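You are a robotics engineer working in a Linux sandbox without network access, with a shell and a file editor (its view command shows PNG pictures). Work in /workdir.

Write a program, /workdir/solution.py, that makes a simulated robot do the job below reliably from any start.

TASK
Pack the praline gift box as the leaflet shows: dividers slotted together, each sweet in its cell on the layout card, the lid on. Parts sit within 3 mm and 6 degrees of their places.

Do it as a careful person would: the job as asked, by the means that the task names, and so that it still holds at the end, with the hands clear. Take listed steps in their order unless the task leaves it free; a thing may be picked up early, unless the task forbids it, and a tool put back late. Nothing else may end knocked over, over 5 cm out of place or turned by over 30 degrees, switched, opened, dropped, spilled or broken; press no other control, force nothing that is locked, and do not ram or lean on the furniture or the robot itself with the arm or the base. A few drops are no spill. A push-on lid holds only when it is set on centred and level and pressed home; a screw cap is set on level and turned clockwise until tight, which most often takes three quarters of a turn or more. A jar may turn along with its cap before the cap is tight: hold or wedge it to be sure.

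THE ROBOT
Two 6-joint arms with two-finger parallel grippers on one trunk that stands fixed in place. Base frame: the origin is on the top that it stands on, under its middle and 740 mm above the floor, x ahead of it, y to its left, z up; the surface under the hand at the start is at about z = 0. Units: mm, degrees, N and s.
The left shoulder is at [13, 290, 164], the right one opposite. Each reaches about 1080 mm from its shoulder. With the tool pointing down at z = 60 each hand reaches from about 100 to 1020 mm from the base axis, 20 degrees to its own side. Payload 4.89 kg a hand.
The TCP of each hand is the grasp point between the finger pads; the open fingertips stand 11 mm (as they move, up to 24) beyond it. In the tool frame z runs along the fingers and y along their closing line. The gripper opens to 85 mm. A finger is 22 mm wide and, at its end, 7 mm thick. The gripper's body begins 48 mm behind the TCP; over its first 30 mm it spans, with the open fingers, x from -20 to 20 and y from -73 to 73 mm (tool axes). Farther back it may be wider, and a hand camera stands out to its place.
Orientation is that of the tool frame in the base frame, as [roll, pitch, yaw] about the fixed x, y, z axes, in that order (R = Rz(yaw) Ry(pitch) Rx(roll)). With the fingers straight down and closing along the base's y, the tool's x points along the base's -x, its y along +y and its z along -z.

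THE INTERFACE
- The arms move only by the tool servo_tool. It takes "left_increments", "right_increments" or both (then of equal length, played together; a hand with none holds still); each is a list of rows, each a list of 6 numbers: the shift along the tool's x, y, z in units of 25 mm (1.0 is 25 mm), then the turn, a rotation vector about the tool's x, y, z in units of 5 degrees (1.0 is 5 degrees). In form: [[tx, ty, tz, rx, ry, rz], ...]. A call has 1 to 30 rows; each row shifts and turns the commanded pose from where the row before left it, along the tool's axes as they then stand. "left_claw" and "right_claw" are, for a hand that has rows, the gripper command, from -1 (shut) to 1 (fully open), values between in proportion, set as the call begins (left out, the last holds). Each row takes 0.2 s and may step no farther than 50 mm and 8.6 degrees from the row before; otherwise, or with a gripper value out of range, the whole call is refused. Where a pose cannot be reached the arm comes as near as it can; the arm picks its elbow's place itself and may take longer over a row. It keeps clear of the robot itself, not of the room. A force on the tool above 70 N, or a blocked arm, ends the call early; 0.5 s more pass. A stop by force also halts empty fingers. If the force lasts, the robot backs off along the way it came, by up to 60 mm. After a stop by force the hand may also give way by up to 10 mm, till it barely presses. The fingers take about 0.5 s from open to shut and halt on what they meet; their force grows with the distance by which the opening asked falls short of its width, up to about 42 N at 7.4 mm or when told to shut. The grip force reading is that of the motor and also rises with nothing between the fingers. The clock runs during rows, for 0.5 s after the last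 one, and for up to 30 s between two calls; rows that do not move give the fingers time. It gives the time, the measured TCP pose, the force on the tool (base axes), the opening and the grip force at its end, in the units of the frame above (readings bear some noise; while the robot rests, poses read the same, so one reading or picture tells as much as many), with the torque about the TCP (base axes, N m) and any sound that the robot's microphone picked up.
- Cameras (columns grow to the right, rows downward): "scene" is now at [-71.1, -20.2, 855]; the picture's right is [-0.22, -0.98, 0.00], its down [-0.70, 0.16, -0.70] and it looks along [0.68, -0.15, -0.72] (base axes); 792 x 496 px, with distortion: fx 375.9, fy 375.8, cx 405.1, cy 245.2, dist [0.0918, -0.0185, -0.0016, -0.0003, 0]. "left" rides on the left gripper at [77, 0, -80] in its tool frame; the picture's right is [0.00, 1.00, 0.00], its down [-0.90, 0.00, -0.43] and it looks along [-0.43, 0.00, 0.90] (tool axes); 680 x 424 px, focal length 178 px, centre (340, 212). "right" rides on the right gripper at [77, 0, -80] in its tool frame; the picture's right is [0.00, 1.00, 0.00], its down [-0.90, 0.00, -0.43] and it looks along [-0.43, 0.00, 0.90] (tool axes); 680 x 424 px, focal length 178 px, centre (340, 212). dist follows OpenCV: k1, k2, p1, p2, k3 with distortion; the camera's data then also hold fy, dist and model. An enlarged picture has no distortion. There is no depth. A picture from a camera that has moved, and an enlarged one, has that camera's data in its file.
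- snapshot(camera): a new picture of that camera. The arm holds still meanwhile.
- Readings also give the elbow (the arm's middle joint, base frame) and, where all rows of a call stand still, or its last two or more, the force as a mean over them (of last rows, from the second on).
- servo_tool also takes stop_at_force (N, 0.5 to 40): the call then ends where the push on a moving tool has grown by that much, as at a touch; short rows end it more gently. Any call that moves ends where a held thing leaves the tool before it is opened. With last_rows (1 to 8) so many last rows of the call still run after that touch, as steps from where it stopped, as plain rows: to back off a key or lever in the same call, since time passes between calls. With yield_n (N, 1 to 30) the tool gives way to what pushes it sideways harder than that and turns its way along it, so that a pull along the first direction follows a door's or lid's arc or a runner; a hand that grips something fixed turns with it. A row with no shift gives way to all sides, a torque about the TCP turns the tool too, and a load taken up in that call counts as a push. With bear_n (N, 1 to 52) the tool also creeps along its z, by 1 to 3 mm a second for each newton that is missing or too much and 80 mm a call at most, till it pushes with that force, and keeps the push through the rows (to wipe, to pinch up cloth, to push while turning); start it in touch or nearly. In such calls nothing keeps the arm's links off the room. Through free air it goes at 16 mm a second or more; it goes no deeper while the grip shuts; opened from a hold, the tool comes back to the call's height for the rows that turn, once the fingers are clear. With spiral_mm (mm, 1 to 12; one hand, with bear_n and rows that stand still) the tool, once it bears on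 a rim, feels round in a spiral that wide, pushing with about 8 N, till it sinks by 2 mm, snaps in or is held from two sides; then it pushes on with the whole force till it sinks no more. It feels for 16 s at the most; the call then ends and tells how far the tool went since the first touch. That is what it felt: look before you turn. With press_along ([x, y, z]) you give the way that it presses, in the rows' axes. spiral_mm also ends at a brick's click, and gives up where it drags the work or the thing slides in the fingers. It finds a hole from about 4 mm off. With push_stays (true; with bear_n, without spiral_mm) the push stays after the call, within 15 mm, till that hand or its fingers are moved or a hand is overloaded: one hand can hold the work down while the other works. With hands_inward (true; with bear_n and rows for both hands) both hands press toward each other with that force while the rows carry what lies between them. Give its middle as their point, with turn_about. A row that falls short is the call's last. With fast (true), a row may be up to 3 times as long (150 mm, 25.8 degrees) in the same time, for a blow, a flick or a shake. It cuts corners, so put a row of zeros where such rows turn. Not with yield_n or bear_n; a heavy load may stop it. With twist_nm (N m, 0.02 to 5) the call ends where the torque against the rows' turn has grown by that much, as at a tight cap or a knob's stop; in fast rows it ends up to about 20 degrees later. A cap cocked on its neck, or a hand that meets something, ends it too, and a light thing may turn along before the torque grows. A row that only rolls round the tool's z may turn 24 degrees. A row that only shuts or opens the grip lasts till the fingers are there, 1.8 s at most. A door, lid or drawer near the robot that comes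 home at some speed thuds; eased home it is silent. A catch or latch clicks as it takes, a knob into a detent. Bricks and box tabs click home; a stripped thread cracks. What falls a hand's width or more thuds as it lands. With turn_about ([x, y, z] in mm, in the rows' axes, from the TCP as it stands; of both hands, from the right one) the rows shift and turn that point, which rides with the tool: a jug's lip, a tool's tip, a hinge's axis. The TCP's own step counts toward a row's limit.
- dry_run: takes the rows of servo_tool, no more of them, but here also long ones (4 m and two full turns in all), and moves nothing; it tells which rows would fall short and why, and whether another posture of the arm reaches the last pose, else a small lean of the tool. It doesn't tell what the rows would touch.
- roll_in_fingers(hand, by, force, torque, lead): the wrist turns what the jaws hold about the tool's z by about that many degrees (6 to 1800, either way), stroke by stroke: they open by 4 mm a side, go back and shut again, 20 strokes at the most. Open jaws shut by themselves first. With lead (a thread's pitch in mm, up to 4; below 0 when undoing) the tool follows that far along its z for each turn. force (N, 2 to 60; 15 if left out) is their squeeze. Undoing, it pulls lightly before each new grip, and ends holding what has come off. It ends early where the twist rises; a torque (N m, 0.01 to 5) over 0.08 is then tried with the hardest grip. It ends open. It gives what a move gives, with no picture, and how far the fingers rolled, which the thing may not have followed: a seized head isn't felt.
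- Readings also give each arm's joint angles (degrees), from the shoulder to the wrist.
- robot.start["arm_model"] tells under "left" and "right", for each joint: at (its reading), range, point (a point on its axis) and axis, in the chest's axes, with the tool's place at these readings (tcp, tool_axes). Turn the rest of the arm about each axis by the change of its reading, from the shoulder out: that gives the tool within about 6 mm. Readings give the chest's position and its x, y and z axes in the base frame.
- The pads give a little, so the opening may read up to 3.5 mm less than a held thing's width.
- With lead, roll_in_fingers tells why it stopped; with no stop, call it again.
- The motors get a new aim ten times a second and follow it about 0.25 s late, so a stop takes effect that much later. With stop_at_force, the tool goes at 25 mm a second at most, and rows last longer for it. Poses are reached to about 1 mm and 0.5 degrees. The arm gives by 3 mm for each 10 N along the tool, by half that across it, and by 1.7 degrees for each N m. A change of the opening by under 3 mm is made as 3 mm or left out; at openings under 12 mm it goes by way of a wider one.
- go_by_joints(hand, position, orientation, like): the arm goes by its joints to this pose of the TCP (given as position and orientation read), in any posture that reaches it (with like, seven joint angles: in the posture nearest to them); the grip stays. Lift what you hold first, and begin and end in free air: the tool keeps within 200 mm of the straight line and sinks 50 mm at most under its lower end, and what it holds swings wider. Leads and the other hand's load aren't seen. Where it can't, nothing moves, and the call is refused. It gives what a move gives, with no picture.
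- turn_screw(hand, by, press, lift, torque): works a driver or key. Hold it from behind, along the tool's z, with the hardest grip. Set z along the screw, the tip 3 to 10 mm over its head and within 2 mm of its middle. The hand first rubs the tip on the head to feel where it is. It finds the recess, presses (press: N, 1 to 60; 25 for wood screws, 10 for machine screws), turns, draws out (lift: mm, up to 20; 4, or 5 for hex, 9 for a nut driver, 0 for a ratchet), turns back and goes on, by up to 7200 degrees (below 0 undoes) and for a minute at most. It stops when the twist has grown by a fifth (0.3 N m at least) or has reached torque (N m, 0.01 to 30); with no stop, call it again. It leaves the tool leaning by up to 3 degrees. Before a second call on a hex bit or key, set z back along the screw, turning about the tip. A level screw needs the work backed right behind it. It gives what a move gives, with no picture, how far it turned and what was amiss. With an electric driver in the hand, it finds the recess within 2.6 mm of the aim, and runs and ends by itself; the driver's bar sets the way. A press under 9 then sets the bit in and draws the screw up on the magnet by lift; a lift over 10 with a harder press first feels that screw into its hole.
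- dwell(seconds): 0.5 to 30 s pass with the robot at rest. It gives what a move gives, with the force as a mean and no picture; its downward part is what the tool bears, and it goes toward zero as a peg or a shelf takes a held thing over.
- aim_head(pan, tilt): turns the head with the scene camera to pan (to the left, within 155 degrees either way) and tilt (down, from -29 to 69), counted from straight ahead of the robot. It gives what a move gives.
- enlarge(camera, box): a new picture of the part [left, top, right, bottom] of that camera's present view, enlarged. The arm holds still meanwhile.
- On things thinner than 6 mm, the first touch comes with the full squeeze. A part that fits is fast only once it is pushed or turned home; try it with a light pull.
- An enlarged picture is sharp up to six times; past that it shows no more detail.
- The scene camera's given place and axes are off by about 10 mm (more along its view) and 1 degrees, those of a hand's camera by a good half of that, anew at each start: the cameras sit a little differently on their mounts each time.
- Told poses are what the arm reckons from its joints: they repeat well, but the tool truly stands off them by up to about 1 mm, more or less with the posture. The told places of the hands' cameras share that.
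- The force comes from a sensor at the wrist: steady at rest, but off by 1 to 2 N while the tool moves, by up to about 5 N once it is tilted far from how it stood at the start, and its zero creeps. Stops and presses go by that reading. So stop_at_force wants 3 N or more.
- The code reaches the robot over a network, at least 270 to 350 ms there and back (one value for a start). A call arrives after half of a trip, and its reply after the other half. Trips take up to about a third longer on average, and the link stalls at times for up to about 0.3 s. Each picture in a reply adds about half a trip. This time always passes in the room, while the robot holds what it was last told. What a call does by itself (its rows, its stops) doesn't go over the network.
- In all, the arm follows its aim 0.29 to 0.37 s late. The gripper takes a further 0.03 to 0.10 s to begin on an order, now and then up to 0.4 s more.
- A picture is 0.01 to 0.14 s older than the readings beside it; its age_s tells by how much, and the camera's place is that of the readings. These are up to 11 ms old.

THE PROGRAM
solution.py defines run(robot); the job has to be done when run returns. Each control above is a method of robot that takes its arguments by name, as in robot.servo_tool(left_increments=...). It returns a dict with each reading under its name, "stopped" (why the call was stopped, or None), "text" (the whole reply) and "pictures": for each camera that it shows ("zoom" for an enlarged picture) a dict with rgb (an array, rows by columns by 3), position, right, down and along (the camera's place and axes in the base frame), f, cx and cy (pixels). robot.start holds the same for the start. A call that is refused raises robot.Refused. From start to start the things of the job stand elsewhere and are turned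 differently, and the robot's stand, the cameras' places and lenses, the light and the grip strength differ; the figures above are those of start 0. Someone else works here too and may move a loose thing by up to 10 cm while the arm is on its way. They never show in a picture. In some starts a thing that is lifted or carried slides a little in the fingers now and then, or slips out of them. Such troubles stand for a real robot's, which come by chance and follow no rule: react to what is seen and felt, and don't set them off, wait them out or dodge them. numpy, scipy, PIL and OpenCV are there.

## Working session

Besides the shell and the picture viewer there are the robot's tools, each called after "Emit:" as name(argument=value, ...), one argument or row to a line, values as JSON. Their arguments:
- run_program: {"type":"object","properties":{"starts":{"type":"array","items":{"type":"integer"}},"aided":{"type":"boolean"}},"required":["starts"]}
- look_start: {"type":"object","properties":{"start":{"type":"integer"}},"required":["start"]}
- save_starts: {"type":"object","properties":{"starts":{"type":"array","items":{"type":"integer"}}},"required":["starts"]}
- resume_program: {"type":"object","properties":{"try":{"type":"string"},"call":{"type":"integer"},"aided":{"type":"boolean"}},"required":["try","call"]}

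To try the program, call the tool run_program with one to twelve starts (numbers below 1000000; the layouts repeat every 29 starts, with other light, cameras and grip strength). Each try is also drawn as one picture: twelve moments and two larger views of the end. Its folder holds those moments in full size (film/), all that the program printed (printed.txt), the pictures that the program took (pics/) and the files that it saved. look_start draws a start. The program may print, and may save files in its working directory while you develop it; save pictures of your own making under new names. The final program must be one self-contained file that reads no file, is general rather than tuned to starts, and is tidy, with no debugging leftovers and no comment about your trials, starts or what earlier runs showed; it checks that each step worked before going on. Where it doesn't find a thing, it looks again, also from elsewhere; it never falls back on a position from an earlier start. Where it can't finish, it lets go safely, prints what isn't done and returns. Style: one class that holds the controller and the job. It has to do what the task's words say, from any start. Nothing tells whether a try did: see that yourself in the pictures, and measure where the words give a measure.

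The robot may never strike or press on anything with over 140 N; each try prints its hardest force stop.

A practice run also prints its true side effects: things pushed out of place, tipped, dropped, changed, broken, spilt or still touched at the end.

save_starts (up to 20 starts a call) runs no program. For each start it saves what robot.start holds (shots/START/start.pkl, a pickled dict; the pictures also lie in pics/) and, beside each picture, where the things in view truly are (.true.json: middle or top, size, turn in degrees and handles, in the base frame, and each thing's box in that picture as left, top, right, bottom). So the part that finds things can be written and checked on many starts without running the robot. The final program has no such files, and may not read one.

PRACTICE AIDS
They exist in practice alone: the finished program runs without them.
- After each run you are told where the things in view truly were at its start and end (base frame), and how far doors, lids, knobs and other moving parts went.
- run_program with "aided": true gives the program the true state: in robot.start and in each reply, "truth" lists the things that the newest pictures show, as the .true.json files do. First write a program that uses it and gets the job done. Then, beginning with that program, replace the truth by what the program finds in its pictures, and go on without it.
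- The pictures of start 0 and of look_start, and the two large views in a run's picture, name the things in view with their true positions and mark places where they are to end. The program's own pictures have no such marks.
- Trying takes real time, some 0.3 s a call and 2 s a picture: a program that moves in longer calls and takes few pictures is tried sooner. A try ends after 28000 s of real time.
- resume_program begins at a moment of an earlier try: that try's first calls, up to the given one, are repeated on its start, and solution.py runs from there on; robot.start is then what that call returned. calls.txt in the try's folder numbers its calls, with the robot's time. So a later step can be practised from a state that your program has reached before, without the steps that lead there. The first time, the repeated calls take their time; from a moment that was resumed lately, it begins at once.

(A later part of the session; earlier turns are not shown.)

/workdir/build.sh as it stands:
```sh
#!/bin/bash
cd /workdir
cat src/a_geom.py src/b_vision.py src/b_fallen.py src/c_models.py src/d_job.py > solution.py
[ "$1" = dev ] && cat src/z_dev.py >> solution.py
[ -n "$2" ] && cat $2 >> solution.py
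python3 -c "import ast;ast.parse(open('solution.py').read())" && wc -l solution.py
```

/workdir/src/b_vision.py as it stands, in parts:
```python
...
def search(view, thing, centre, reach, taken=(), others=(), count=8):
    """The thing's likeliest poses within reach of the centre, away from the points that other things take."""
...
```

Emit:
run_program(
  starts=[111,130,141,142,144,145,148,152,155,163],
  aided=true,
)

```text
start 111: the program ran to its end; ended at 672 s after 381 calls; force stops 0; side effects: none; picture: runs/054_start111/film.png
truly, at the start (base frame, mm): gift box middle [348.0, 95.0, 11.0], turned -88.0 degrees; long divider middle [372.0, 315.0, 15.0], turned -90.0 degrees; short divider middle [284.0, 315.0, 15.0], turned -90.0 degrees; long divider middle [416.0, 315.0, 15.0], turned -90.0 degrees; short divider middle [328.0, 315.0, 15.0], turned -90.0 degrees; dark praline middle [420.0, -130.0, 16.0], turned -88.0 degrees; white praline middle [350.0, -75.0, 15.0], turned -87.0 degrees; raspberry praline middle [417.0, -189.0, 16.0], turned -78.0 degrees; pistachio praline middle [361.0, -180.0, 15.0], turned -66.0 degrees; foiled praline middle [397.0, -65.0, 16.0], turned -84.0 degrees; blueberry praline middle [363.0, -132.0, 15.0], turned -81.0 degrees; marzipan bar middle [290.0, -142.0, 15.0], turned -86.0 degrees; ribboned lid middle [425.0, 533.0, 26.0], turned -83.0 degrees; praline leaflet middle [616.0, -42.0, 133.0], turned -93.0 degrees; layout card middle [560.0, 313.0, 89.0], turned -89.0 degrees
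truly, at the end (base frame, mm): gift box middle [350.0, 94.0, 11.0], turned -88.0 degrees; long divider middle [368.0, 94.0, 16.0], turned -88.0 degrees; short divider middle [362.0, 115.0, 16.0], turned 2.0 degrees; long divider middle [326.0, 93.0, 16.0], turned -88.0 degrees; short divider middle [364.0, 74.0, 16.0], turned 2.0 degrees; dark praline middle [388.0, 137.0, 19.0], turned -87.0 degrees; white praline middle [388.0, 96.0, 18.0], turned -88.0 degrees; raspberry praline middle [390.0, 53.0, 19.0], turned -78.0 degrees; pistachio praline middle [345.0, 136.0, 18.0], turned -65.0 degrees; foiled praline middle [346.0, 94.0, 19.0], turned -84.0 degrees; blueberry praline middle [348.0, 51.0, 18.0], turned -91.0 degrees; marzipan bar middle [305.0, 92.0, 18.0], turned -88.0 degrees; ribboned lid middle [350.0, 94.0, 32.0], turned -88.0 degrees; layout card middle [560.0, 313.0, 89.0], turned -89.0 degrees; praline leaflet middle [616.0, -42.0, 133.0], turned -93.0 degrees
Trying again: the pistachio praline has moved.
The box is packed and its lid is on.
calls 381 pics 137 cpu 73 wall 838

start 130: the program ran to its end; ended at 660 s after 354 calls; force stops 0; side effects: none; picture: runs/054_start130/film.png
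truly, at the start (base frame, mm): gift box middle [735.0, 406.0, 11.0], turned 129.0 degrees; long divider middle [879.0, 221.0, 15.0], turned 135.0 degrees; short divider middle [941.0, 283.0, 15.0], turned 135.0 degrees; long divider middle [848.0, 190.0, 15.0], turned 135.0 degrees; short divider middle [910.0, 252.0, 15.0], turned 135.0 degrees; dark praline middle [537.0, 513.0, 16.0], turned 141.0 degrees; white praline middle [596.0, 507.0, 15.0], turned 131.0 degrees; raspberry praline middle [486.0, 560.0, 16.0], turned 135.0 degrees; pistachio praline middle [540.0, 593.0, 15.0], turned 132.0 degrees; foiled praline middle [574.0, 465.0, 16.0], turned 135.0 degrees; blueberry praline middle [571.0, 548.0, 15.0], turned 136.0 degrees; marzipan bar middle [628.0, 588.0, 15.0], turned 131.0 degrees; ribboned lid middle [1028.0, 50.0, 26.0], turned 125.0 degrees; praline leaflet middle [473.0, 344.0, 133.0], turned 132.0 degrees; layout card middle [824.0, 2.0, 89.0], turned 145.0 degrees
truly, at the end (base frame, mm): gift box middle [737.0, 407.0, 11.0], turned 129.0 degrees; long divider middle [723.0, 395.0, 16.0], turned 129.0 degrees; short divider middle [739.0, 382.0, 16.0], turned -141.0 degrees; long divider middle [756.0, 422.0, 16.0], turned 129.0 degrees; short divider middle [713.0, 414.0, 16.0], turned -141.0 degrees; dark praline middle [733.0, 350.0, 19.0], turned 142.0 degrees; white praline middle [707.0, 382.0, 18.0], turned 129.0 degrees; raspberry praline middle [680.0, 415.0, 19.0], turned 135.0 degrees; pistachio praline middle [765.0, 375.0, 18.0], turned 130.0 degrees; foiled praline middle [738.0, 408.0, 19.0], turned 133.0 degrees; blueberry praline middle [712.0, 441.0, 18.0], turned 132.0 degrees; marzipan bar middle [770.0, 434.0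, 18.0], turned 129.0 degrees; ribboned lid middle [737.0, 407.0, 32.0], turned 129.0 degrees; praline leaflet middle [473.0, 344.0, 133.0], turned 132.0 degrees; layout card middle [824.0, 2.0, 89.0], turned 145.0 degrees; stamp body middle [530.0, -601.0, 37.0], turned -45.0 degrees
The box is packed and its lid is on.
calls 354 pics 127 cpu 74 wall 794

start 141: the program ran to its end; ended at 747 s after 387 calls; force stops 0; side effects: none; picture: runs/054_start141/film.png
truly, at the start (base frame, mm): gift box middle [763.0, 387.0, 11.0], turned 138.0 degrees; long divider middle [879.0, 221.0, 15.0], turned 135.0 degrees; short divider middle [941.0, 283.0, 15.0], turned 135.0 degrees; long divider middle [848.0, 190.0, 15.0], turned 135.0 degrees; short divider middle [910.0, 252.0, 15.0], turned 135.0 degrees; dark praline middle [550.0, 522.0, 16.0], turned 125.0 degrees; white praline middle [604.0, 513.0, 15.0], turned 129.0 degrees; raspberry praline middle [494.0, 546.0, 16.0], turned 135.0 degrees; pistachio praline middle [521.0, 590.0, 15.0], turned 144.0 degrees; foiled praline middle [569.0, 468.0, 16.0], turned 132.0 degrees; blueberry praline middle [588.0, 568.0, 15.0], turned 129.0 degrees; marzipan bar middle [624.0, 597.0, 15.0], turned 143.0 degrees; ribboned lid middle [1077.0, 197.0, 26.0], turned 119.0 degrees; praline leaflet middle [419.0, 373.0, 133.0], turned 135.0 degrees; layout card middle [800.0, -17.0, 89.0], turned 169.0 degrees
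truly, at the end (base frame, mm): gift box middle [763.0, 387.0, 11.0], turned 139.0 degrees; long divider middle [751.0, 373.0, 16.0], turned 139.0 degrees; short divider middle [770.0, 363.0, 16.0], turned -131.0 degrees; long divider middle [778.0, 405.0, 16.0], turned 139.0 degrees; short divider middle [738.0, 390.0, 16.0], turned -131.0 degrees; dark praline middle [769.0, 329.0, 19.0], turned 129.0 degrees; white praline middle [737.0, 357.0, 18.0], turned 139.0 degrees; raspberry praline middle [706.0, 384.0, 19.0], turned 134.0 degrees; pistachio praline middle [797.0, 361.0, 18.0], turned 146.0 degrees; foiled praline middle [765.0, 389.0, 19.0], turned 129.0 degrees; blueberry praline middle [734.0, 416.0, 18.0], turned 136.0 degrees; marzipan bar middle [791.0, 419.0, 18.0], turned 139.0 degrees; ribboned lid middle [763.0, 386.0, 32.0], turned 139.0 degrees; layout card middle [800.0, -17.0, 89.0], turned 169.0 degrees; praline leaflet middle [419.0, 373.0, 133.0], turned 135.0 degrees; stamp body middle [530.0, -601.0, 37.0], turned -45.0 degrees
The box is packed and its lid is on.
calls 387 pics 136 cpu 85 wall 888

start 142: the program ran to its end; ended at 582 s after 339 calls; force stops 0; side effects: none; picture: runs/054_start142/film.png
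truly, at the start (base frame, mm): gift box middle [356.0, 102.0, 11.0], turned -90.0 degrees; long divider middle [372.0, 315.0, 15.0], turned -90.0 degrees; short divider middle [284.0, 315.0, 15.0], turned -90.0 degrees; long divider middle [416.0, 315.0, 15.0], turned -90.0 degrees; short divider middle [328.0, 315.0, 15.0], turned -90.0 degrees; dark praline middle [415.0, -128.0, 16.0], turned -87.0 degrees; white praline middle [338.0, -82.0, 15.0], turned -89.0 degrees; raspberry praline middle [407.0, -179.0, 16.0], turned -99.0 degrees; pistachio praline middle [357.0, -176.0, 15.0], turned -77.0 degrees; foiled praline middle [382.0, -79.0, 16.0], turned -82.0 degrees; blueberry praline middle [356.0, -124.0, 15.0], turned -91.0 degrees; marzipan bar middle [278.0, -125.0, 15.0], turned -90.0 degrees; ribboned lid middle [483.0, 498.0, 26.0], turned -84.0 degrees; praline leaflet middle [621.0, -26.0, 133.0], turned -90.0 degrees; layout card middle [648.0, 371.0, 89.0], turned -93.0 degrees; stamp leaflet middle [952.0, 650.0, 133.0], turned 90.0 degrees
truly, at the end (base frame, mm): gift box middle [356.0, 102.0, 11.0], turned -90.0 degrees; long divider middle [374.0, 102.0, 16.0], turned -90.0 degrees; short divider middle [370.0, 81.0, 16.0], turned 0.0 degrees; long divider middle [332.0, 102.0, 16.0], turned -90.0 degrees; short divider middle [370.0, 123.0, 16.0], turned 0.0 degrees; dark praline middle [396.0, 145.0, 19.0], turned -87.0 degrees; white praline middle [395.0, 103.0, 18.0], turned -90.0 degrees; raspberry praline middle [394.0, 60.0, 19.0], turned -95.0 degrees; pistachio praline middle [353.0, 144.0, 18.0], turned -77.0 degrees; foiled praline middle [353.0, 103.0, 19.0], turned -82.0 degrees; blueberry praline middle [353.0, 60.0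, 18.0], turned -93.0 degrees; marzipan bar middle [313.0, 101.0, 18.0], turned -90.0 degrees; ribboned lid middle [357.0, 103.0, 32.0], turned -90.0 degrees; praline leaflet middle [621.0, -26.0, 133.0], turned -90.0 degrees; layout card middle [648.0, 371.0, 89.0], turned -93.0 degrees
The box is packed and its lid is on.
calls 339 pics 125 cpu 65 wall 744

start 144: the program ran to its end; ended at 798 s after 407 calls; force stops 0; side effects: none; picture: runs/054_start144/film.png
truly, at the start (base frame, mm): gift box middle [758.0, 382.0, 11.0], turned 135.0 degrees; long divider middle [879.0, 221.0, 15.0], turned 135.0 degrees; short divider middle [941.0, 283.0, 15.0], turned 135.0 degrees; long divider middle [848.0, 190.0, 15.0], turned 135.0 degrees; short divider middle [910.0, 252.0, 15.0], turned 135.0 degrees; dark praline middle [544.0, 502.0, 16.0], turned 132.0 degrees; white praline middle [614.0, 522.0, 15.0], turned 134.0 degrees; raspberry praline middle [499.0, 550.0, 16.0], turned 109.0 degrees; pistachio praline middle [538.0, 590.0, 15.0], turned 140.0 degrees; foiled praline middle [592.0, 480.0, 16.0], turned 128.0 degrees; blueberry praline middle [572.0, 547.0, 15.0], turned 127.0 degrees; marzipan bar middle [621.0, 574.0, 15.0], turned 129.0 degrees; ribboned lid middle [1054.0, 140.0, 26.0], turned 165.0 degrees; layout card middle [817.0, -2.0, 89.0], turned 159.0 degrees; praline leaflet middle [455.0, 344.0, 133.0], turned 138.0 degrees
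truly, at the end (base frame, mm): gift box middle [759.0, 383.0, 11.0], turned 135.0 degrees; long divider middle [747.0, 370.0, 16.0], turned 135.0 degrees; short divider middle [765.0, 358.0, 16.0], turned -135.0 degrees; long divider middle [776.0, 400.0, 16.0], turned 135.0 degrees; short divider middle [735.0, 388.0, 16.0], turned -135.0 degrees; dark praline middle [762.0, 325.0, 19.0], turned 129.0 degrees; white praline middle [733.0, 356.0, 18.0], turned 135.0 degrees; raspberry praline middle [701.0, 385.0, 19.0], turned 111.0 degrees; pistachio praline middle [792.0, 356.0, 18.0], turned 141.0 degrees; foiled praline middle [762.0, 385.0, 19.0], turned 128.0 degrees; blueberry praline middle [731.0, 414.0, 18.0], turned 137.0 degrees; marzipan bar middle [790.0, 413.0, 18.0], turned 135.0 degrees; ribboned lid middle [760.0, 383.0, 32.0], turned 135.0 degrees; layout card middle [817.0, -2.0, 89.0], turned 159.0 degrees; praline leaflet middle [455.0, 344.0, 133.0], turned 138.0 degrees; stamp body middle [530.0, -601.0, 37.0], turned -45.0 degrees
Trying again: could not see the notches of the short divider.
The box is packed and its lid is on.
calls 407 pics 146 cpu 82 wall 932

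start 145: the program ran to its end; ended at 676 s after 359 calls; force stops 0; side effects: none; picture: runs/054_start145/film.png
truly, at the start (base frame, mm): gift box middle [755.0, -205.0, 11.0], turned 90.0 degrees; long divider middle [728.0, -415.0, 15.0], turned 90.0 degrees; short divider middle [816.0, -415.0, 15.0], turned 90.0 degrees; long divider middle [684.0, -415.0, 15.0], turned 90.0 degrees; short divider middle [772.0, -415.0, 15.0], turned 90.0 degrees; dark praline middle [691.0, 30.0, 16.0], turned 83.0 degrees; white praline middle [753.0, -21.0, 15.0], turned 103.0 degrees; raspberry praline middle [682.0, 82.0, 16.0], turned 94.0 degrees; pistachio praline middle [754.0, 78.0, 15.0], turned 86.0 degrees; foiled praline middle [697.0, -20.0, 16.0], turned 94.0 degrees; blueberry praline middle [737.0, 30.0, 15.0], turned 93.0 degrees; marzipan bar middle [806.0, 41.0, 15.0], turned 91.0 degrees; ribboned lid middle [762.0, -580.0, 26.0], turned 97.0 degrees; praline leaflet middle [513.0, -65.0, 133.0], turned 89.0 degrees; layout card middle [556.0, -572.0, 89.0], turned 67.0 degrees
truly, at the end (base frame, mm): gift box middle [755.0, -205.0, 11.0], turned 90.0 degrees; long divider middle [737.0, -205.0, 16.0], turned 90.0 degrees; short divider middle [742.0, -226.0, 16.0], turned -180.0 degrees; long divider middle [779.0, -205.0, 16.0], turned 90.0 degrees; short divider middle [742.0, -184.0, 16.0], turned -180.0 degrees; dark praline middle [716.0, -248.0, 19.0], turned 86.0 degrees; white praline middle [717.0, -206.0, 18.0], turned 90.0 degrees; raspberry praline middle [717.0, -163.0, 19.0], turned 93.0 degrees; pistachio praline middle [758.0, -247.0, 18.0], turned 87.0 degrees; foiled praline middle [758.0,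 -205.0, 19.0], turned 93.0 degrees; blueberry praline middle [758.0, -163.0, 18.0], turned 87.0 degrees; marzipan bar middle [799.0, -205.0, 18.0], turned 90.0 degrees; ribboned lid middle [755.0, -206.0, 32.0], turned 90.0 degrees; praline leaflet middle [513.0, -65.0, 133.0], turned 89.0 degrees; layout card middle [556.0, -572.0, 89.0], turned 67.0 degrees
Trying again: the long divider slipped out.
The box is packed and its lid is on.
calls 359 pics 136 cpu 80 wall 823

start 148: the program ran to its end; ended at 643 s after 340 calls; force stops 0; side effects: none; picture: runs/054_start148/film.png
truly, at the start (base frame, mm): gift box middle [363.0, 52.0, 11.0], turned -88.0 degrees; long divider middle [372.0, 265.0, 15.0], turned -90.0 degrees; short divider middle [284.0, 265.0, 15.0], turned -90.0 degrees; long divider middle [416.0, 265.0, 15.0], turned -90.0 degrees; short divider middle [328.0, 265.0, 15.0], turned -90.0 degrees; dark praline middle [415.0, -176.0, 16.0], turned -90.0 degrees; white praline middle [364.0, -139.0, 15.0], turned -88.0 degrees; raspberry praline middle [413.0, -229.0, 16.0], turned -99.0 degrees; pistachio praline middle [361.0, -241.0, 15.0], turned -65.0 degrees; foiled praline middle [410.0, -110.0, 16.0], turned -89.0 degrees; blueberry praline middle [365.0, -186.0, 15.0], turned -100.0 degrees; marzipan bar middle [300.0, -167.0, 15.0], turned -93.0 degrees; ribboned lid middle [299.0, 455.0, 26.0], turned -114.0 degrees; layout card middle [520.0, 438.0, 89.0], turned -98.0 degrees; praline leaflet middle [605.0, -25.0, 133.0], turned -95.0 degrees
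truly, at the end (base frame, mm): gift box middle [364.0, 52.0, 11.0], turned -88.0 degrees; long divider middle [340.0, 51.0, 16.0], turned -88.0 degrees; short divider middle [378.0, 31.0, 16.0], turned 2.0 degrees; long divider middle [382.0, 52.0, 16.0], turned -88.0 degrees; short divider middle [377.0, 73.0, 16.0], turned 2.0 degrees; dark praline middle [401.0, 96.0, 19.0], turned -90.0 degrees; white praline middle [402.0, 53.0, 18.0], turned -88.0 degrees; raspberry praline middle [404.0, 11.0, 19.0], turned -97.0 degrees; pistachio praline middle [360.0, 94.0, 18.0], turned -68.0 degrees; foiled praline middle [360.0, 51.0, 19.0], turned -93.0 degrees; blueberry praline middle [362.0, 9.0, 18.0], turned -86.0 degrees; marzipan bar middle [320.0, 50.0, 18.0], turned -88.0 degrees; ribboned lid middle [364.0, 52.0, 32.0], turned -88.0 degrees; praline leaflet middle [605.0, -25.0, 133.0], turned -95.0 degrees; layout card middle [520.0, 438.0, 89.0], turned -98.0 degrees
The box is packed and its lid is on.
calls 340 pics 126 cpu 65 wall 772

start 152: the program ran to its end; ended at 685 s after 368 calls; force stops 0; side effects: none; picture: runs/054_start152/film.png
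truly, at the start (base frame, mm): gift box middle [752.0, -207.0, 11.0], turned 90.0 degrees; long divider middle [728.0, -415.0, 15.0], turned 90.0 degrees; short divider middle [816.0, -415.0, 15.0], turned 90.0 degrees; long divider middle [684.0, -415.0, 15.0], turned 90.0 degrees; short divider middle [772.0, -415.0, 15.0], turned 90.0 degrees; dark praline middle [701.0, 28.0, 16.0], turned 80.0 degrees; white praline middle [754.0, -17.0, 15.0], turned 93.0 degrees; raspberry praline middle [690.0, 92.0, 16.0], turned 87.0 degrees; pistachio praline middle [741.0, 89.0, 15.0], turned 98.0 degrees; foiled praline middle [683.0, -36.0, 16.0], turned 95.0 degrees; blueberry praline middle [750.0, 40.0, 15.0], turned 70.0 degrees; marzipan bar middle [802.0, 17.0, 15.0], turned 86.0 degrees; ribboned lid middle [690.0, -640.0, 26.0], turned 58.0 degrees; layout card middle [480.0, -439.0, 89.0], turned 94.0 degrees; praline leaflet middle [510.0, -65.0, 133.0], turned 81.0 degrees
truly, at the end (base frame, mm): gift box middle [752.0, -207.0, 11.0], turned 90.0 degrees; long divider middle [734.0, -206.0, 16.0], turned 90.0 degrees; short divider middle [739.0, -228.0, 16.0], turned -180.0 degrees; long divider middle [776.0, -207.0, 16.0], turned 90.0 degrees; short divider middle [739.0, -186.0, 16.0], turned -180.0 degrees; dark praline middle [713.0, -248.0, 19.0], turned 76.0 degrees; white praline middle [714.0, -207.0, 18.0], turned 90.0 degrees; raspberry praline middle [713.0, -164.0, 19.0], turned 88.0 degrees; pistachio praline middle [755.0, -249.0, 18.0], turned 98.0 degrees; foiled praline middle [755.0, -207.0, 19.0], turned 93.0 degrees; blueberry praline middle [756.0, -164.0, 18.0], turned 93.0 degrees; marzipan bar middle [797.0, -206.0, 18.0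], turned 90.0 degrees; ribboned lid middle [752.0, -206.0, 32.0], turned 90.0 degrees; praline leaflet middle [510.0, -65.0, 133.0], turned 81.0 degrees
Trying again: stopped in row 6 (right hand): the held thing left the tool; the commanded pose is now the measured one.
The box is packed and its lid is on.
calls 368 pics 134 cpu 77 wall 832

start 155: the program ran to its end; ended at 645 s after 357 calls; force stops 0; side effects: none; picture: runs/054_start155/film.png
truly, at the start (base frame, mm): gift box middle [363.0, 112.0, 11.0], turned -91.0 degrees; long divider middle [372.0, 315.0, 15.0], turned -90.0 degrees; short divider middle [284.0, 315.0, 15.0], turned -90.0 degrees; long divider middle [416.0, 315.0, 15.0], turned -90.0 degrees; short divider middle [328.0, 315.0, 15.0], turned -90.0 degrees; dark praline middle [412.0, -141.0, 16.0], turned -86.0 degrees; white praline middle [353.0, -87.0, 15.0], turned -101.0 degrees; raspberry praline middle [404.0, -194.0, 16.0], turned -83.0 degrees; pistachio praline middle [358.0, -177.0, 15.0], turned -95.0 degrees; foiled praline middle [410.0, -64.0, 16.0], turned -74.0 degrees; blueberry praline middle [347.0, -132.0, 15.0], turned -93.0 degrees; marzipan bar middle [288.0, -120.0, 15.0], turned -96.0 degrees; ribboned lid middle [266.0, 503.0, 26.0], turned -83.0 degrees; layout card middle [574.0, 310.0, 89.0], turned -73.0 degrees; praline leaflet middle [619.0, -68.0, 133.0], turned -89.0 degrees
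truly, at the end (base frame, mm): gift box middle [363.0, 112.0, 11.0], turned -91.0 degrees; long divider middle [381.0, 112.0, 16.0], turned -91.0 degrees; short divider middle [377.0, 132.0, 16.0], turned -1.0 degrees; long divider middle [339.0, 112.0, 16.0], turned -91.0 degrees; short divider middle [376.0, 91.0, 16.0], turned -1.0 degrees; dark praline middle [402.0, 153.0, 19.0], turned -87.0 degrees; white praline middle [403.0, 111.0, 18.0], turned -91.0 degrees; raspberry praline middle [401.0, 69.0, 19.0], turned -86.0 degrees; pistachio praline middle [361.0, 154.0, 18.0], turned -95.0 degrees; foiled praline middle [360.0, 112.0, 19.0], turned -76.0 degrees; blueberry praline middle [360.0, 69.0, 18.0], turned -94.0 degrees; marzipan bar middle [319.0, 112.0, 18.0], turned -91.0 degrees; ribboned lid middle [363.0, 112.0, 32.0], turned -91.0 degrees; praline leaflet middle [619.0, -68.0, 133.0], turned -89.0 degrees; layout card middle [574.0, 310.0, 89.0], turned -73.0 degrees
The box is packed and its lid is on.
calls 357 pics 132 cpu 73 wall 782

start 163: the program ran to its end; ended at 740 s after 382 calls; force stops 0; side effects: none; picture: runs/054_start163/film.png
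truly, at the start (base frame, mm): gift box middle [744.0, 400.0, 11.0], turned 141.0 degrees; long divider middle [879.0, 221.0, 15.0], turned 135.0 degrees; short divider middle [941.0, 283.0, 15.0], turned 135.0 degrees; long divider middle [848.0, 190.0, 15.0], turned 135.0 degrees; short divider middle [910.0, 252.0, 15.0], turned 135.0 degrees; dark praline middle [523.0, 515.0, 16.0], turned 133.0 degrees; white praline middle [610.0, 504.0, 15.0], turned 127.0 degrees; raspberry praline middle [497.0, 549.0, 16.0], turned 132.0 degrees; pistachio praline middle [522.0, 588.0, 15.0], turned 143.0 degrees; foiled praline middle [582.0, 465.0, 16.0], turned 152.0 degrees; blueberry praline middle [581.0, 556.0, 15.0], turned 130.0 degrees; marzipan bar middle [613.0, 597.0, 15.0], turned 132.0 degrees; ribboned lid middle [1048.0, 141.0, 26.0], turned 133.0 degrees; praline leaflet middle [441.0, 367.0, 133.0], turned 135.0 degrees
truly, at the end (base frame, mm): gift box middle [745.0, 401.0, 11.0], turned 141.0 degrees; long divider middle [733.0, 387.0, 16.0], turned 141.0 degrees; short divider middle [752.0, 377.0, 16.0], turned -129.0 degrees; long divider middle [759.0, 420.0, 16.0], turned 141.0 degrees; short divider middle [720.0, 404.0, 16.0], turned -129.0 degrees; dark praline middle [753.0, 344.0, 19.0], turned 133.0 degrees; white praline middle [720.0, 370.0, 18.0], turned 140.0 degrees; raspberry praline middle [688.0, 397.0, 19.0], turned 133.0 degrees; pistachio praline middle [780.0, 377.0, 18.0], turned 146.0 degrees; foiled praline middle [746.0, 403.0, 19.0], turned 149.0 degrees; blueberry praline middle [714.0, 429.0, 18.0], turned 144.0 degrees; marzipan bar middle [772.0, 434.0, 18.0], turned 141.0 degrees; ribboned lid middle [745.0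, 401.0, 32.0], turned 141.0 degrees; layout card middle [853.0, 30.0, 89.0], turned 149.0 degrees; praline leaflet middle [441.0, 367.0, 133.0], turned 135.0 degrees; stamp body middle [530.0, -601.0, 37.0], turned -45.0 degrees
Trying again: stopped in row 7 (left hand): the held thing left the tool; the commanded pose is now the measured one.
The box is packed and its lid is on.
calls 382 pics 136 cpu 79 wall 890
```

```bash
cd /workdir; ./build.sh; cp solution.py fallback_v2_candidate.py; grep -B7 -A8 "LET GO" runs/054_start144/trace.txt | cut -c1-150; echo; grep -B5 -A8 "LET GO" runs/054_start145/trace.txt | cut -c1-150; python3 dev/sum.py 054 | tail -12 | cut -c1-220
```

```text
1841 solution.py
[160 #68] set_down off [ 0.   0.1 23.   0.1  0.   0.1]
[161 #68] lower 26.0 -> 17.8 [-0.1, -0.3, 1.4]
[162 #68] lower 8.2 -> 3.4 [-0.2, -0.3, 8.6]
[168 #70] measure box 1 True 0.86 moved [ 0.4 -0.2  0.   0. ] err [-0.7 -0.2  0.8 -0. ] 
[168 #70] measure short divider 2 True 0.89 moved [-0.8  0.4  3.8  0.1] err [-0.9  0.5  4.6  0.1] TILT 5 slant 5.0
[168 #70] IN PLACE short divider False [-0.8  0.4  3.8  0.1]
[168 #70] face short divider [0.16 0.  ] err [-0.9  0.5  4.6  0.1] TILT 5
[168 #70] LET GO <run_path>.Trouble: could not see the notches of the short divider
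[178 #74] anyhow 4 120 0.37 [735. 388.  21.]
[187 #78] anyhow 4 12 0.30 [736. 388.  21.]
[187 #78] NOTE found [21. 14. 18.] slant 5 (true 5 off 0.8)
[191 #80] measure box 1 True 0.84 moved [-0.  -0.1  0.   0. ] err [-0.7 -0.4  0.8 -0. ] 
[191 #80] measure short divider 2 True 0.90 moved [ 0.1 -0.  -0.1 -0. ] err [-1.   0.5  4.5  0. ] TILT 5 slant 4.7
[191 #80] IN PLACE short divider False [-0.7  0.3  3.7  0. ]
[193 #81] measure short divider 1 True 0.83 moved [ 0.   0.2  0.  -0. ] err [-1.   0.7  4.5  0. ] TILT 5 
[196 #81] lower 19.2 -> 18.7 [-0.2, -0.1, 1.0]

[78 #45] inhand 2.0 27.1 0.82 slid [-0.  0.  0. -0.  0.  0.] err [ 0.1  0.4 -0.2  0.1]
[78 #45] set_down off [ 0.2  0.1 23.1  0.1 -0.2  0.1]
[79 #45] STOP stopped in row 9 (right hand): the held thing left the tool; the commanded pose is now the measured one
[79 #45] lower 26.1 -> 7.7 [0.1, 0.1, 0.5]
[82 #46] measure box 1 True 0.96 moved [-0.  0.  0. -0.] err [-0.1  0.3 -0.3 -0. ] 
[82 #46] LET GO <run_path>.Trouble: the long divider slipped out
[92 #50] anyhow 4 120 0.34 [ 737. -204.   16.]
[100 #54] anyhow 4 12 0.24 [ 737. -206.   16.]
[100 #54] NOTE found [ 0. 18. 14.] slant 0 (true 0 off 0.2)
[104 #56] measure box 1 True 0.83 moved [ 0.  -0.2  0.   0. ] err [-0.1  0.1 -0.3 -0. ] 
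[104 #56] measure long divider 2 True 0.87 moved [-0.  -0.4  0.2 -0. ] err [0.  0.3 0.2 0.1] slant 0.1
[104 #56] IN PLACE long divider True [-0.1 -0.2  0.5  0.1]
[104 #56] ===== long divider
[108 #58]   recog long divider 0.82+0.84 err [ 0.3  0.  -0.3 -0. ]
054_start145   longD: STOP@79#45(left) jam@79(26.1>7.7) LETGO@82#46(the longD slipped out) found [0. 18. 14.] slant 0 (true 0 off 0.2)@100#54 ok[-0.1 -0.2 0.5 0.1] 
  short: jam@142(26.1>16.5) jam@143(9.6>0.2) ok[0.2 -0.2 0.6 0.2] 
  lid: ok[-0.4 0.2 -0.4 -0.] ok[0.2 0.9 -0.4 -0.1] ok[0.6 0.4 -1.2 0.1] NOT#127[-0. -1.9 -0.2 0.1] ok[-0.3 -0.3 0.2 0.1] ok[-0.6 -0.6 -0.4 0.] ok[1. -0. 0.1 -1.] ok[0.1 1. 0.5 0.] ok[-0.1 0.6 -0.5 0.] ok[-0.3 0.5 -1.3 0.
054_start148   short: jam@121(26.2>16.9) jam@122(9.3>0.2) ok[0.7 0.2 0.2 -0.1] 
  short: jam@155(25.5>14.1) ok[0.7 -0.5 0.2 -0.4] 
  lid: ok[-0.3 -0.2 0.4 -0.] ok[-0.1 0.3 0.5 -0.2] NOT#116[0.2 1.7 0.1 -0.1] ok[0.5 0.2 0.7 -0.1] NOT#118[0.1 -1.6 0.3 -0.2] ok[0.3 -0.4 0.2 -0.2] ok[-0.2 1. -0.1 0.] ok[-0.9 -0.3 0.2 -0.3] ok[-0.4 -1. 1.6 0.] ok[0.8 0.4
054_start152   longD: STOP@73#43(left) found [-159. 24. 19.] slant 6 (true 6 off 1.3)@91#51 ok[0.1 -0.2 0. 0.1] 
  lid: ok[0.4 -0.3 -0. -0.] ok[-0.2 1. 0.2 -0.1] NOT#127[0.1 1.6 0.4 -0.] ok[0.2 0. 0.2 0.] ok[0. -1.2 0.6 -0.1] ok[-0.4 0.2 0.1 0.] ok[1. -0. 0.4 0.3] ok[-0.3 0.9 1.1 0.] ok[-0.2 -0.3 -0. 0.] ok[-1. -0.3 -0.1 0.] ok[0.5
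054_start155 
054_start163   short: jam@152(26.3>16.4) jam@153(9.9>0.2) jam@159(25.7>16.2) ok[-0.4 0.1 0.3 -0.1] 
  raspb: 8.4N STOP@215#84(left) found [222. 38. 14.] slant 0 (true 0 off 1.4)@233#92 8.5N ok[0.5 0.3 1.8 -0.] 
  lid: slide [-65. -38.] swing 10@341#124 drag [-65. -38.]@343#125 ok[0.5 0.1 0.3 -0.] ok[0.6 0.7 0.4 -0.1] ok[-0.1 1.2 0.3 0.1] ok[-0. -1.7 0.3 0.1] ok[-0.2 -0.5 -0.2 0.] ok[-0.1 -0.3 0.7 -1.8] ok[0.6 0.1 2.4 0.] ok[0.4
```

```bash
cd /workdir; cat dev/drop2.py; cat dev/mkres.py; cat dev/sum.py
```

```text
class Dev(Dev):
    def place(s, t):
        R = s.R = getattr(s, 'R', None) or np.random.default_rng(int(s.box.pose[0, 3] * 100))
        if getattr(t, 'tried', 0) or R.random() > 0.55:
            t.tried = 1; return super().place(t)
        t.tried = 1; a, b = (s.pose() @ t.in_hand)[:3, 3], s.goal(t)[:3, 3]; k = R.choice([0.4, 1])
        for _ in range(300):
            at = b + (a - b) * R.uniform(0, 1) ** 2 + R.uniform(-12, 12, 3)
            P = flat(*at, yaw_of(s.goal(t)) + R.uniform(-25, 25)) @ twist(k * np.r_[0, 0, 0, R.uniform(-30, 30), R.uniform(-40, 40) * (0.3 if t.radius > 30 else 1), 0]) @ inv(t.in_hand)
            P = raised(P, s.headroom([P]) + R.uniform(0, 8) - s.underside(P))
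            if clearance(s.hand, [P], s.obstacles())[0] > 15 and s.way_to(P).room > 5: break
        s.travel(P); s.grip(t.width + 14); s.grip(t.width + 14); s.say('NOTE DROP'); raise Trouble('left the tool')
"""mkres.py RUN PIC  -> dev/res.py (append to a dev build), prints the call to resume at"""
import sys
from off import *
run,k=sys.argv[1],int(sys.argv[2]); p,v,L=restore(run,k)
pool=[p.mat,p.box,p.rack,p.leaflet,p.card,*p.to_pack,p.board]
order=[p.dividers[0].name]
cur=L[k-1]['cur']; seq=[*p.dividers,*[[q for q in p.pralines if q.name==n][0] for n in LAYOUT],p.bar,p.lid]
packed=[pool.index(t) for t in seq[:-1] if p.boxed(t) and t is not p.held and norm(offset(p.goal(t),t.pose)[:3])<3]
held=None
if L[k-1]['held'] is not None:
    held=[t for t in seq if t.name==cur and pool.index(t) not in packed][0]; held=pool.index(held)
S=dict(hand=p.hand,mount=p.mount.tolist(),table=float(p.table),poses=[t.pose.tolist() for t in pool],packed=packed,held=held,in_hand=None if held is None else L[k-1]['held'].tolist())
open('/workdir/dev/res.py','w').write('\nS='+repr(S)+'''
class Dev(Dev):
    def survey(s):
        pool=[s.mat,s.box,s.rack,s.leaflet,s.card,*s.to_pack,s.board]
        for t,P in zip(pool,S['poses']): t.pose=np.array(P)
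        s.mount,s.table=np.array(S['mount']),S['table']; s.packed=[pool[i] for i in S['packed']]; s.skip=list(s.packed)
        s.pralines=[[q for q in s.pralines if q.name==n][0] for n in LAYOUT]
        for t,c in zip(s.pralines,CELLS): t.place=flat(*c,FLOOR)
        s.to_pack=[*s.dividers,*s.pralines,s.bar,s.lid]
        s.state=s.robot.dwell(seconds=0.5); s.hand=S['hand']; s.robot.start=dict(s.state,pictures=s.robot.r.snapshot(camera=s.hand)['pictures'])
        idle='left' if s.hand=='right' else 'right'; s.use(idle); s.idle_arm=upper_arm(idle,s.pose()); s.use(S['hand'])
        s.look(s.points([s.box]))
        if S['held'] is not None:
            t=s.held=pool[S['held']]; t.in_hand=np.array(S['in_hand']); t.home=t.pose; s.cur=t.name
            try: s.place(t)
            except Trouble as e: print(e); s.let_go()
''')
print('resume call',L[k-1]['n'],'packed',len(packed),'held',held)
import sys,glob,re
for d in sorted(glob.glob(f'/workdir/runs/{sys.argv[1]}*'),key=lambda d:int(d.split('start')[1])):
    try: T=open(d+'/trace.txt').read().split('\n')
    except Exception: print(d,'no trace'); continue
    o=[]
    for t in T:
        m=re.match(r'\[(\d+) #(\d+)\] (.*)',t)
        if not m: continue
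        n,k,b=m.groups(); b=re.sub(r' +',' ',b).replace('[ ','[').replace(' ]',']').replace(' divider','D').replace(' praline','').replace('<run_path>.Trouble: ','').replace('; the commanded pose is now the measured one','')
        if b.startswith('====='): o.append('\n  '+b[6:11]+':')
        elif b.startswith('gap') and not b.startswith('gap 0'): o.append(b.split()[-1]+'N')
        elif b.startswith('IN PLACE'): o.append(('ok' if 'True' in b else f'NOT#{k}')+b[b.index('['):])
        elif b.startswith('STOP'): o.append(f'STOP@{n}#{k}('+('left' if 'left the tool' in b else b[5:60])+')')
        elif b.startswith('LET GO') and 'left the tool' not in b: o.append(f'LETGO@{n}#{k}({b[7:50]})')
        elif b.startswith('lower'):
            w=b.split()
            if float(w[3])<float(w[1])-5: o.append(f'jam@{n}({w[1]}>{w[3]})')
        elif b.startswith('NOTE'): o.append(f'{b[5:]}@{n}#{k}')
    s=' '.join(o)
    print(d.split('/')[-1],s if len(sys.argv)>2 else '\n'.join(l for l in s.split('\n') if re.search('STOP|LETGO|NOT|jam|@',l)))
```

```bash
cd /workdir; for d in runs/05[234]*; do awk '/===== lid/{f=1} f' $d/trace.txt | grep -B1 -A3 "IN PLACE .* False" | grep -v "^--" | grep -v "measure box" | cut -c1-140 | sed "s#^#${d:5} #"; done | grep -E "measure" | head -70
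```

```text
052_start110 [338 #130] measure short divider 2 True 0.87 moved [ 0.1  1.6 -0.1 -0. ] err [ 0.8  0.8 -0.2 -0.4] slant 4.3
052_start110 [342 #132] measure short divider 2 True 0.78 moved [-0.6 -1.6  0.2 -0. ] err [ 0.2 -0.7 -0.1 -0.4] slant 0.3
052_start110 [342 #132] measure short divider 2 True 0.88 moved [-0.1 -1.5  0.4 -0. ] err [ 0.7 -2.1  0.1 -0.2] slant 4.3
052_start110 [346 #134] measure short divider 2 True 0.86 moved [-0.3  1.6 -0.3  0.1] err [ 0.3 -0.6 -0.3 -0.1] slant 0.1
052_start110 [371 #143] measure short divider 2 True 0.88 moved [0.6 1.5 0.3 0. ] err [ 0.7  0.5  0.5 -0.4] slant 4.0
052_start110 [377 #145] measure short divider 2 True 0.84 moved [-0.3 -1.5 -0.3 -0. ] err [ 0.6 -0.9  0.1 -0.3] slant 0.8
052_start110 [377 #145] measure short divider 2 True 0.88 moved [ 0.  -1.5  0.7 -0.1] err [ 0.6 -2.2  0.6 -0.2] slant 4.4
052_start110 [381 #147] measure short divider 2 True 0.86 moved [ 0.1  1.6 -1.   0.1] err [ 0.5 -0.5 -0.5 -0.1] slant 0.3
052_start56 [389 #146] measure short divider 2 True 0.79 moved [ 0.   1.6  0.1 -0.5] err [-0.8  1.6  1.   0.2] TILT 1 slant 4.2
052_start56 [394 #148] measure short divider 2 True 0.81 moved [ 0.  -1.5 -0.  -0.1] err [-1.  -0.1  0.8  0.2] TILT 1 slant 0.4
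052_start72 [354 #129] measure short divider 2 True 0.77 moved [ 0.7  1.7 -1.5 -0.3] err [-0.2  1.9 -0.5  0.1] slant 4.7
052_start72 [359 #131] measure short divider 2 True 0.81 moved [-1.1 -2.   1.   0.1] err [-1.1  0.3  0.3  0.2] slant 0.3
052_start72 [359 #131] measure blueberry praline 2 True 0.90 moved [0.4 0.1 1.4 3.6] err [-0.5 -0.8  3.3  2. ] slant 0.3
052_start72 [363 #133] measure blueberry praline 2 True 0.83 moved [-0.   0.2 -1.6 -0.4] err [-0.2 -1.1  1.7  1.5] slant 0.3
052_start72 [363 #133] measure marzipan bar 2 True 0.91 moved [-0.2  0.   0.3  0.2] err [ 0.  -1.2  1.9  0. ] slant 0.3
052_start72 [375 #139] measure short divider 2 True 0.79 moved [ 0.3  0.2 -0.2 -0. ] err [-1.7 -1.4  1.2  0.2] slant 4.4
052_start72 [379 #141] measure short divider 2 True 0.91 moved [ 0.1  1.7 -0.3  0.2] err [-1.5  0.1  0.8  0.3] slant 0.3
052_start72 [379 #141] measure blueberry praline 2 True 0.81 moved [-0.  -0.6  0.1  0.9] err [-0.9 -0.9  2.2  1.2] slant 0.3
052_start72 [383 #143] measure blueberry praline 2 True 0.93 moved [-0.4  0.3 -0.5 -0.1] err [-0.5 -0.6  1.6  1.2] slant 0.3
052_start72 [387 #145] measure blueberry praline 2 True 0.91 moved [ 0.   0.2  0.5 -0.5] err [-0.4 -0.7  2.1  0.8] slant 0.3
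052_start72 [395 #149] measure short divider 2 True 0.86 moved [ 0.1  0.  -0.3 -0.1] err [-1.3  1.7  1.1  0.2] slant 4.0
052_start72 [400 #151] measure short divider 2 True 0.77 moved [-0.1 -1.5 -0.   0. ] err [-1.   0.4  1.   0.2] slant 0.2
052_start72 [400 #151] measure blueberry praline 2 True 0.86 moved [ 0.6 -0.1 -0.   0.5] err [-0.4 -1.   2.3  1.3] slant 0.4
052_start72 [404 #153] measure blueberry praline 2 True 0.81 moved [-0.3  0.3 -0.2 -1.8] err [-0.3 -0.9  2.2 -0.5] slant 0.4
053_start117 [342 #140] measure short divider 2 True 0.86 moved [0.1 1.4 0.7 0. ] err [0.7 1.1 0.3 0.4] slant 4.1
053_start117 [346 #142] measure short divider 2 True 0.83 moved [ 0.  -1.5 -0.3  0. ] err [ 0.8 -0.4 -0.1  0.4] slant 0.6
053_start119 [370 #155] measure short divider 2 True 0.86 moved [0.3 1.  0.  0.2] err [0.2 0.2 1.3 0.3] TILT 1 slant 4.2
053_start119 [374 #157] measure short divider 2 True 0.86 moved [-0.1 -1.  -0.1 -0.1] err [ 0.2 -0.7  1.2  0.2] TILT 1 slant 1.3
053_start126 [320 #126] measure short divider 2 True 0.86 moved [ 0.4  1.7 -0.5 -0.1] err [ 0.7  1.1  0.6 -0.1] slant 4.3
053_start126 [324 #128] measure short divider 2 True 0.94 moved [-0.  -1.6  0.4  0. ] err [ 0.5 -0.5  0.9 -0. ] slant 0.2
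053_start126 [324 #128] measure short divider 2 True 0.86 moved [ 0.1 -1.6 -0.1 -0. ] err [ 0.1 -2.9  0.9 -0.1] slant 4.2
053_start126 [328 #130] measure short divider 2 True 0.89 moved [0.1 1.7 0.2 0. ] err [ 0.  -1.3  1.  -0.1] slant 0.3
054_start130 [320 #118] measure short divider 2 True 0.86 moved [-0.4  1.7 -0.  -0.1] err [-0.2  1.8  1.3 -0.1] slant 4.3
054_start130 [325 #120] measure short divider 2 True 0.87 moved [-0.2 -1.7 -0.1 -0. ] err [-0.7  0.3  1.1 -0.2] slant 0.1
054_start142 [310 #117] measure short divider 2 True 0.86 moved [ 0.3  1.3  0.5 -0.1] err [0.6 2.  0.5 0. ] slant 4.1
054_start142 [314 #119] measure short divider 2 True 0.82 moved [-0.1 -1.3  0.5  0.2] err [0.3 0.7 0.9 0.1] slant 0.2
054_start145 [330 #127] measure short divider 2 True 0.82 moved [ 0.1 -1.5 -0.7 -0. ] err [ 0.5 -1.9 -0.5  0. ] slant 4.6
054_start145 [334 #129] measure short divider 2 True 0.73 moved [-0.2  1.6  0.5  0.1] err [ 0.2 -0.1 -0.1  0. ] slant 0.2
054_start148 [310 #116] measure short divider 2 True 0.79 moved [-0.5  1.4 -0.2 -0. ] err [-1.2  3.   0.2 -0. ] slant 4.3
054_start148 [314 #118] measure short divider 2 True 0.82 moved [ 0.4 -1.4  0.7 -0. ] err [-0.9  1.2  0.8 -0. ] slant 0.2
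054_start148 [314 #118] measure short divider 2 True 0.79 moved [-0.6 -1.1  0.2  0.1] err [-0.8 -0.6  0.5 -0.1] slant 4.4
054_start148 [318 #120] measure short divider 2 True 0.86 moved [ 0.2  1.2 -0.1  0. ] err [-0.5  1.   0.3 -0.1] slant 0.1
054_start152 [343 #127] measure short divider 2 True 0.86 moved [ 0.3  1.4  0.3 -0.1] err [-0.1  1.1 -0.6 -0. ] slant 4.3
054_start152 [349 #129] measure short divider 2 True 0.85 moved [ 0.1 -1.6 -0.1  0.1] err [-0.2 -0.4 -0.8 -0. ] slant 0.3
```

```bash
cd /workdir; cat > dev/z2.py <<'E'
import re,glob,collections,numpy as np,sys
np.set_printoptions(precision=1,suppress=True,linewidth=200)
D=collections.defaultdict(list)
for f in sorted(glob.glob('/workdir/runs/'+sys.argv[1]+'_*/trace.txt')):
    for l in open(f):
        m=re.search(r'IN PLACE (.*?) (True|False) \[(.*?)\]',l)
        if m:
            e=np.array(m[3].split(),float); D[m[1]].append((*e,m[2]=='True'))
            if m[2]=='False' and 'short' not in m[1]: print(f.split('/')[-2],l.strip())
for k in D:
    a=np.array(D[k]); t=a[a[:,4]>0]
    print(f'{k:18s}',len(a),'xy max %.1f'%np.hypot(t[:,0],t[:,1]).max(),'z',np.percentile(t[:,2],[0,5,50,95,100]),'yaw',np.percentile(t[:,3],[0,5,50,95,100]))
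E
python3 dev/z2.py '05[234]'
```

```text
052_start72 [359 #131] IN PLACE blueberry praline False [-0.1 -0.6  2.   5.7]
052_start72 [363 #133] IN PLACE blueberry praline False [-0.2 -0.4  0.4  5.3]
052_start72 [379 #141] IN PLACE blueberry praline False [-0.1 -1.1  1.1  5.1]
052_start72 [383 #143] IN PLACE blueberry praline False [-0.6 -0.8  0.6  5. ]
052_start72 [400 #151] IN PLACE blueberry praline False [ 0.1 -0.7  1.1  5.1]
long divider       108 xy max 1.9 z [-0.5 -0.3  0.2  0.6  0.9] yaw [-0.3 -0.2 -0.   0.1  0.4]
short divider      128 xy max 2.0 z [-2.5 -0.4  0.2  0.6  0.9] yaw [-0.9 -0.3  0.   0.3  0.6]
dark praline       54 xy max 1.3 z [-1.2 -0.7 -0.2  0.3  0.4] yaw [0. 0. 0. 0. 0.]
white praline      54 xy max 1.7 z [-0.3  0.   0.6  1.1  1.2] yaw [-1.9 -1.7 -0.2  0.5  1. ]
raspberry praline  54 xy max 1.3 z [0.1 0.4 1.4 2.1 2.4] yaw [0. 0. 0. 0. 0.]
pistachio praline  54 xy max 1.4 z [-0.8 -0.5  0.   0.5  0.8] yaw [0. 0. 0. 0. 0.]
foiled praline     54 xy max 2.2 z [-2.1 -1.8 -0.9  1.3  2.1] yaw [0. 0. 0. 0. 0.]
blueberry praline  59 xy max 1.4 z [0.3 0.6 1.1 2.2 2.7] yaw [-5.1 -4.6  0.7  4.6  5.2]
marzipan bar       53 xy max 1.4 z [-0.1  0.1  0.4  0.8  0.9] yaw [-0.6 -0.4 -0.2  0.   0.1]
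lid                25 xy max 1.5 z [-0.3 -0.1  0.2  0.4  0.5] yaw [-0.2 -0.2  0.   0.2  0.3]
```

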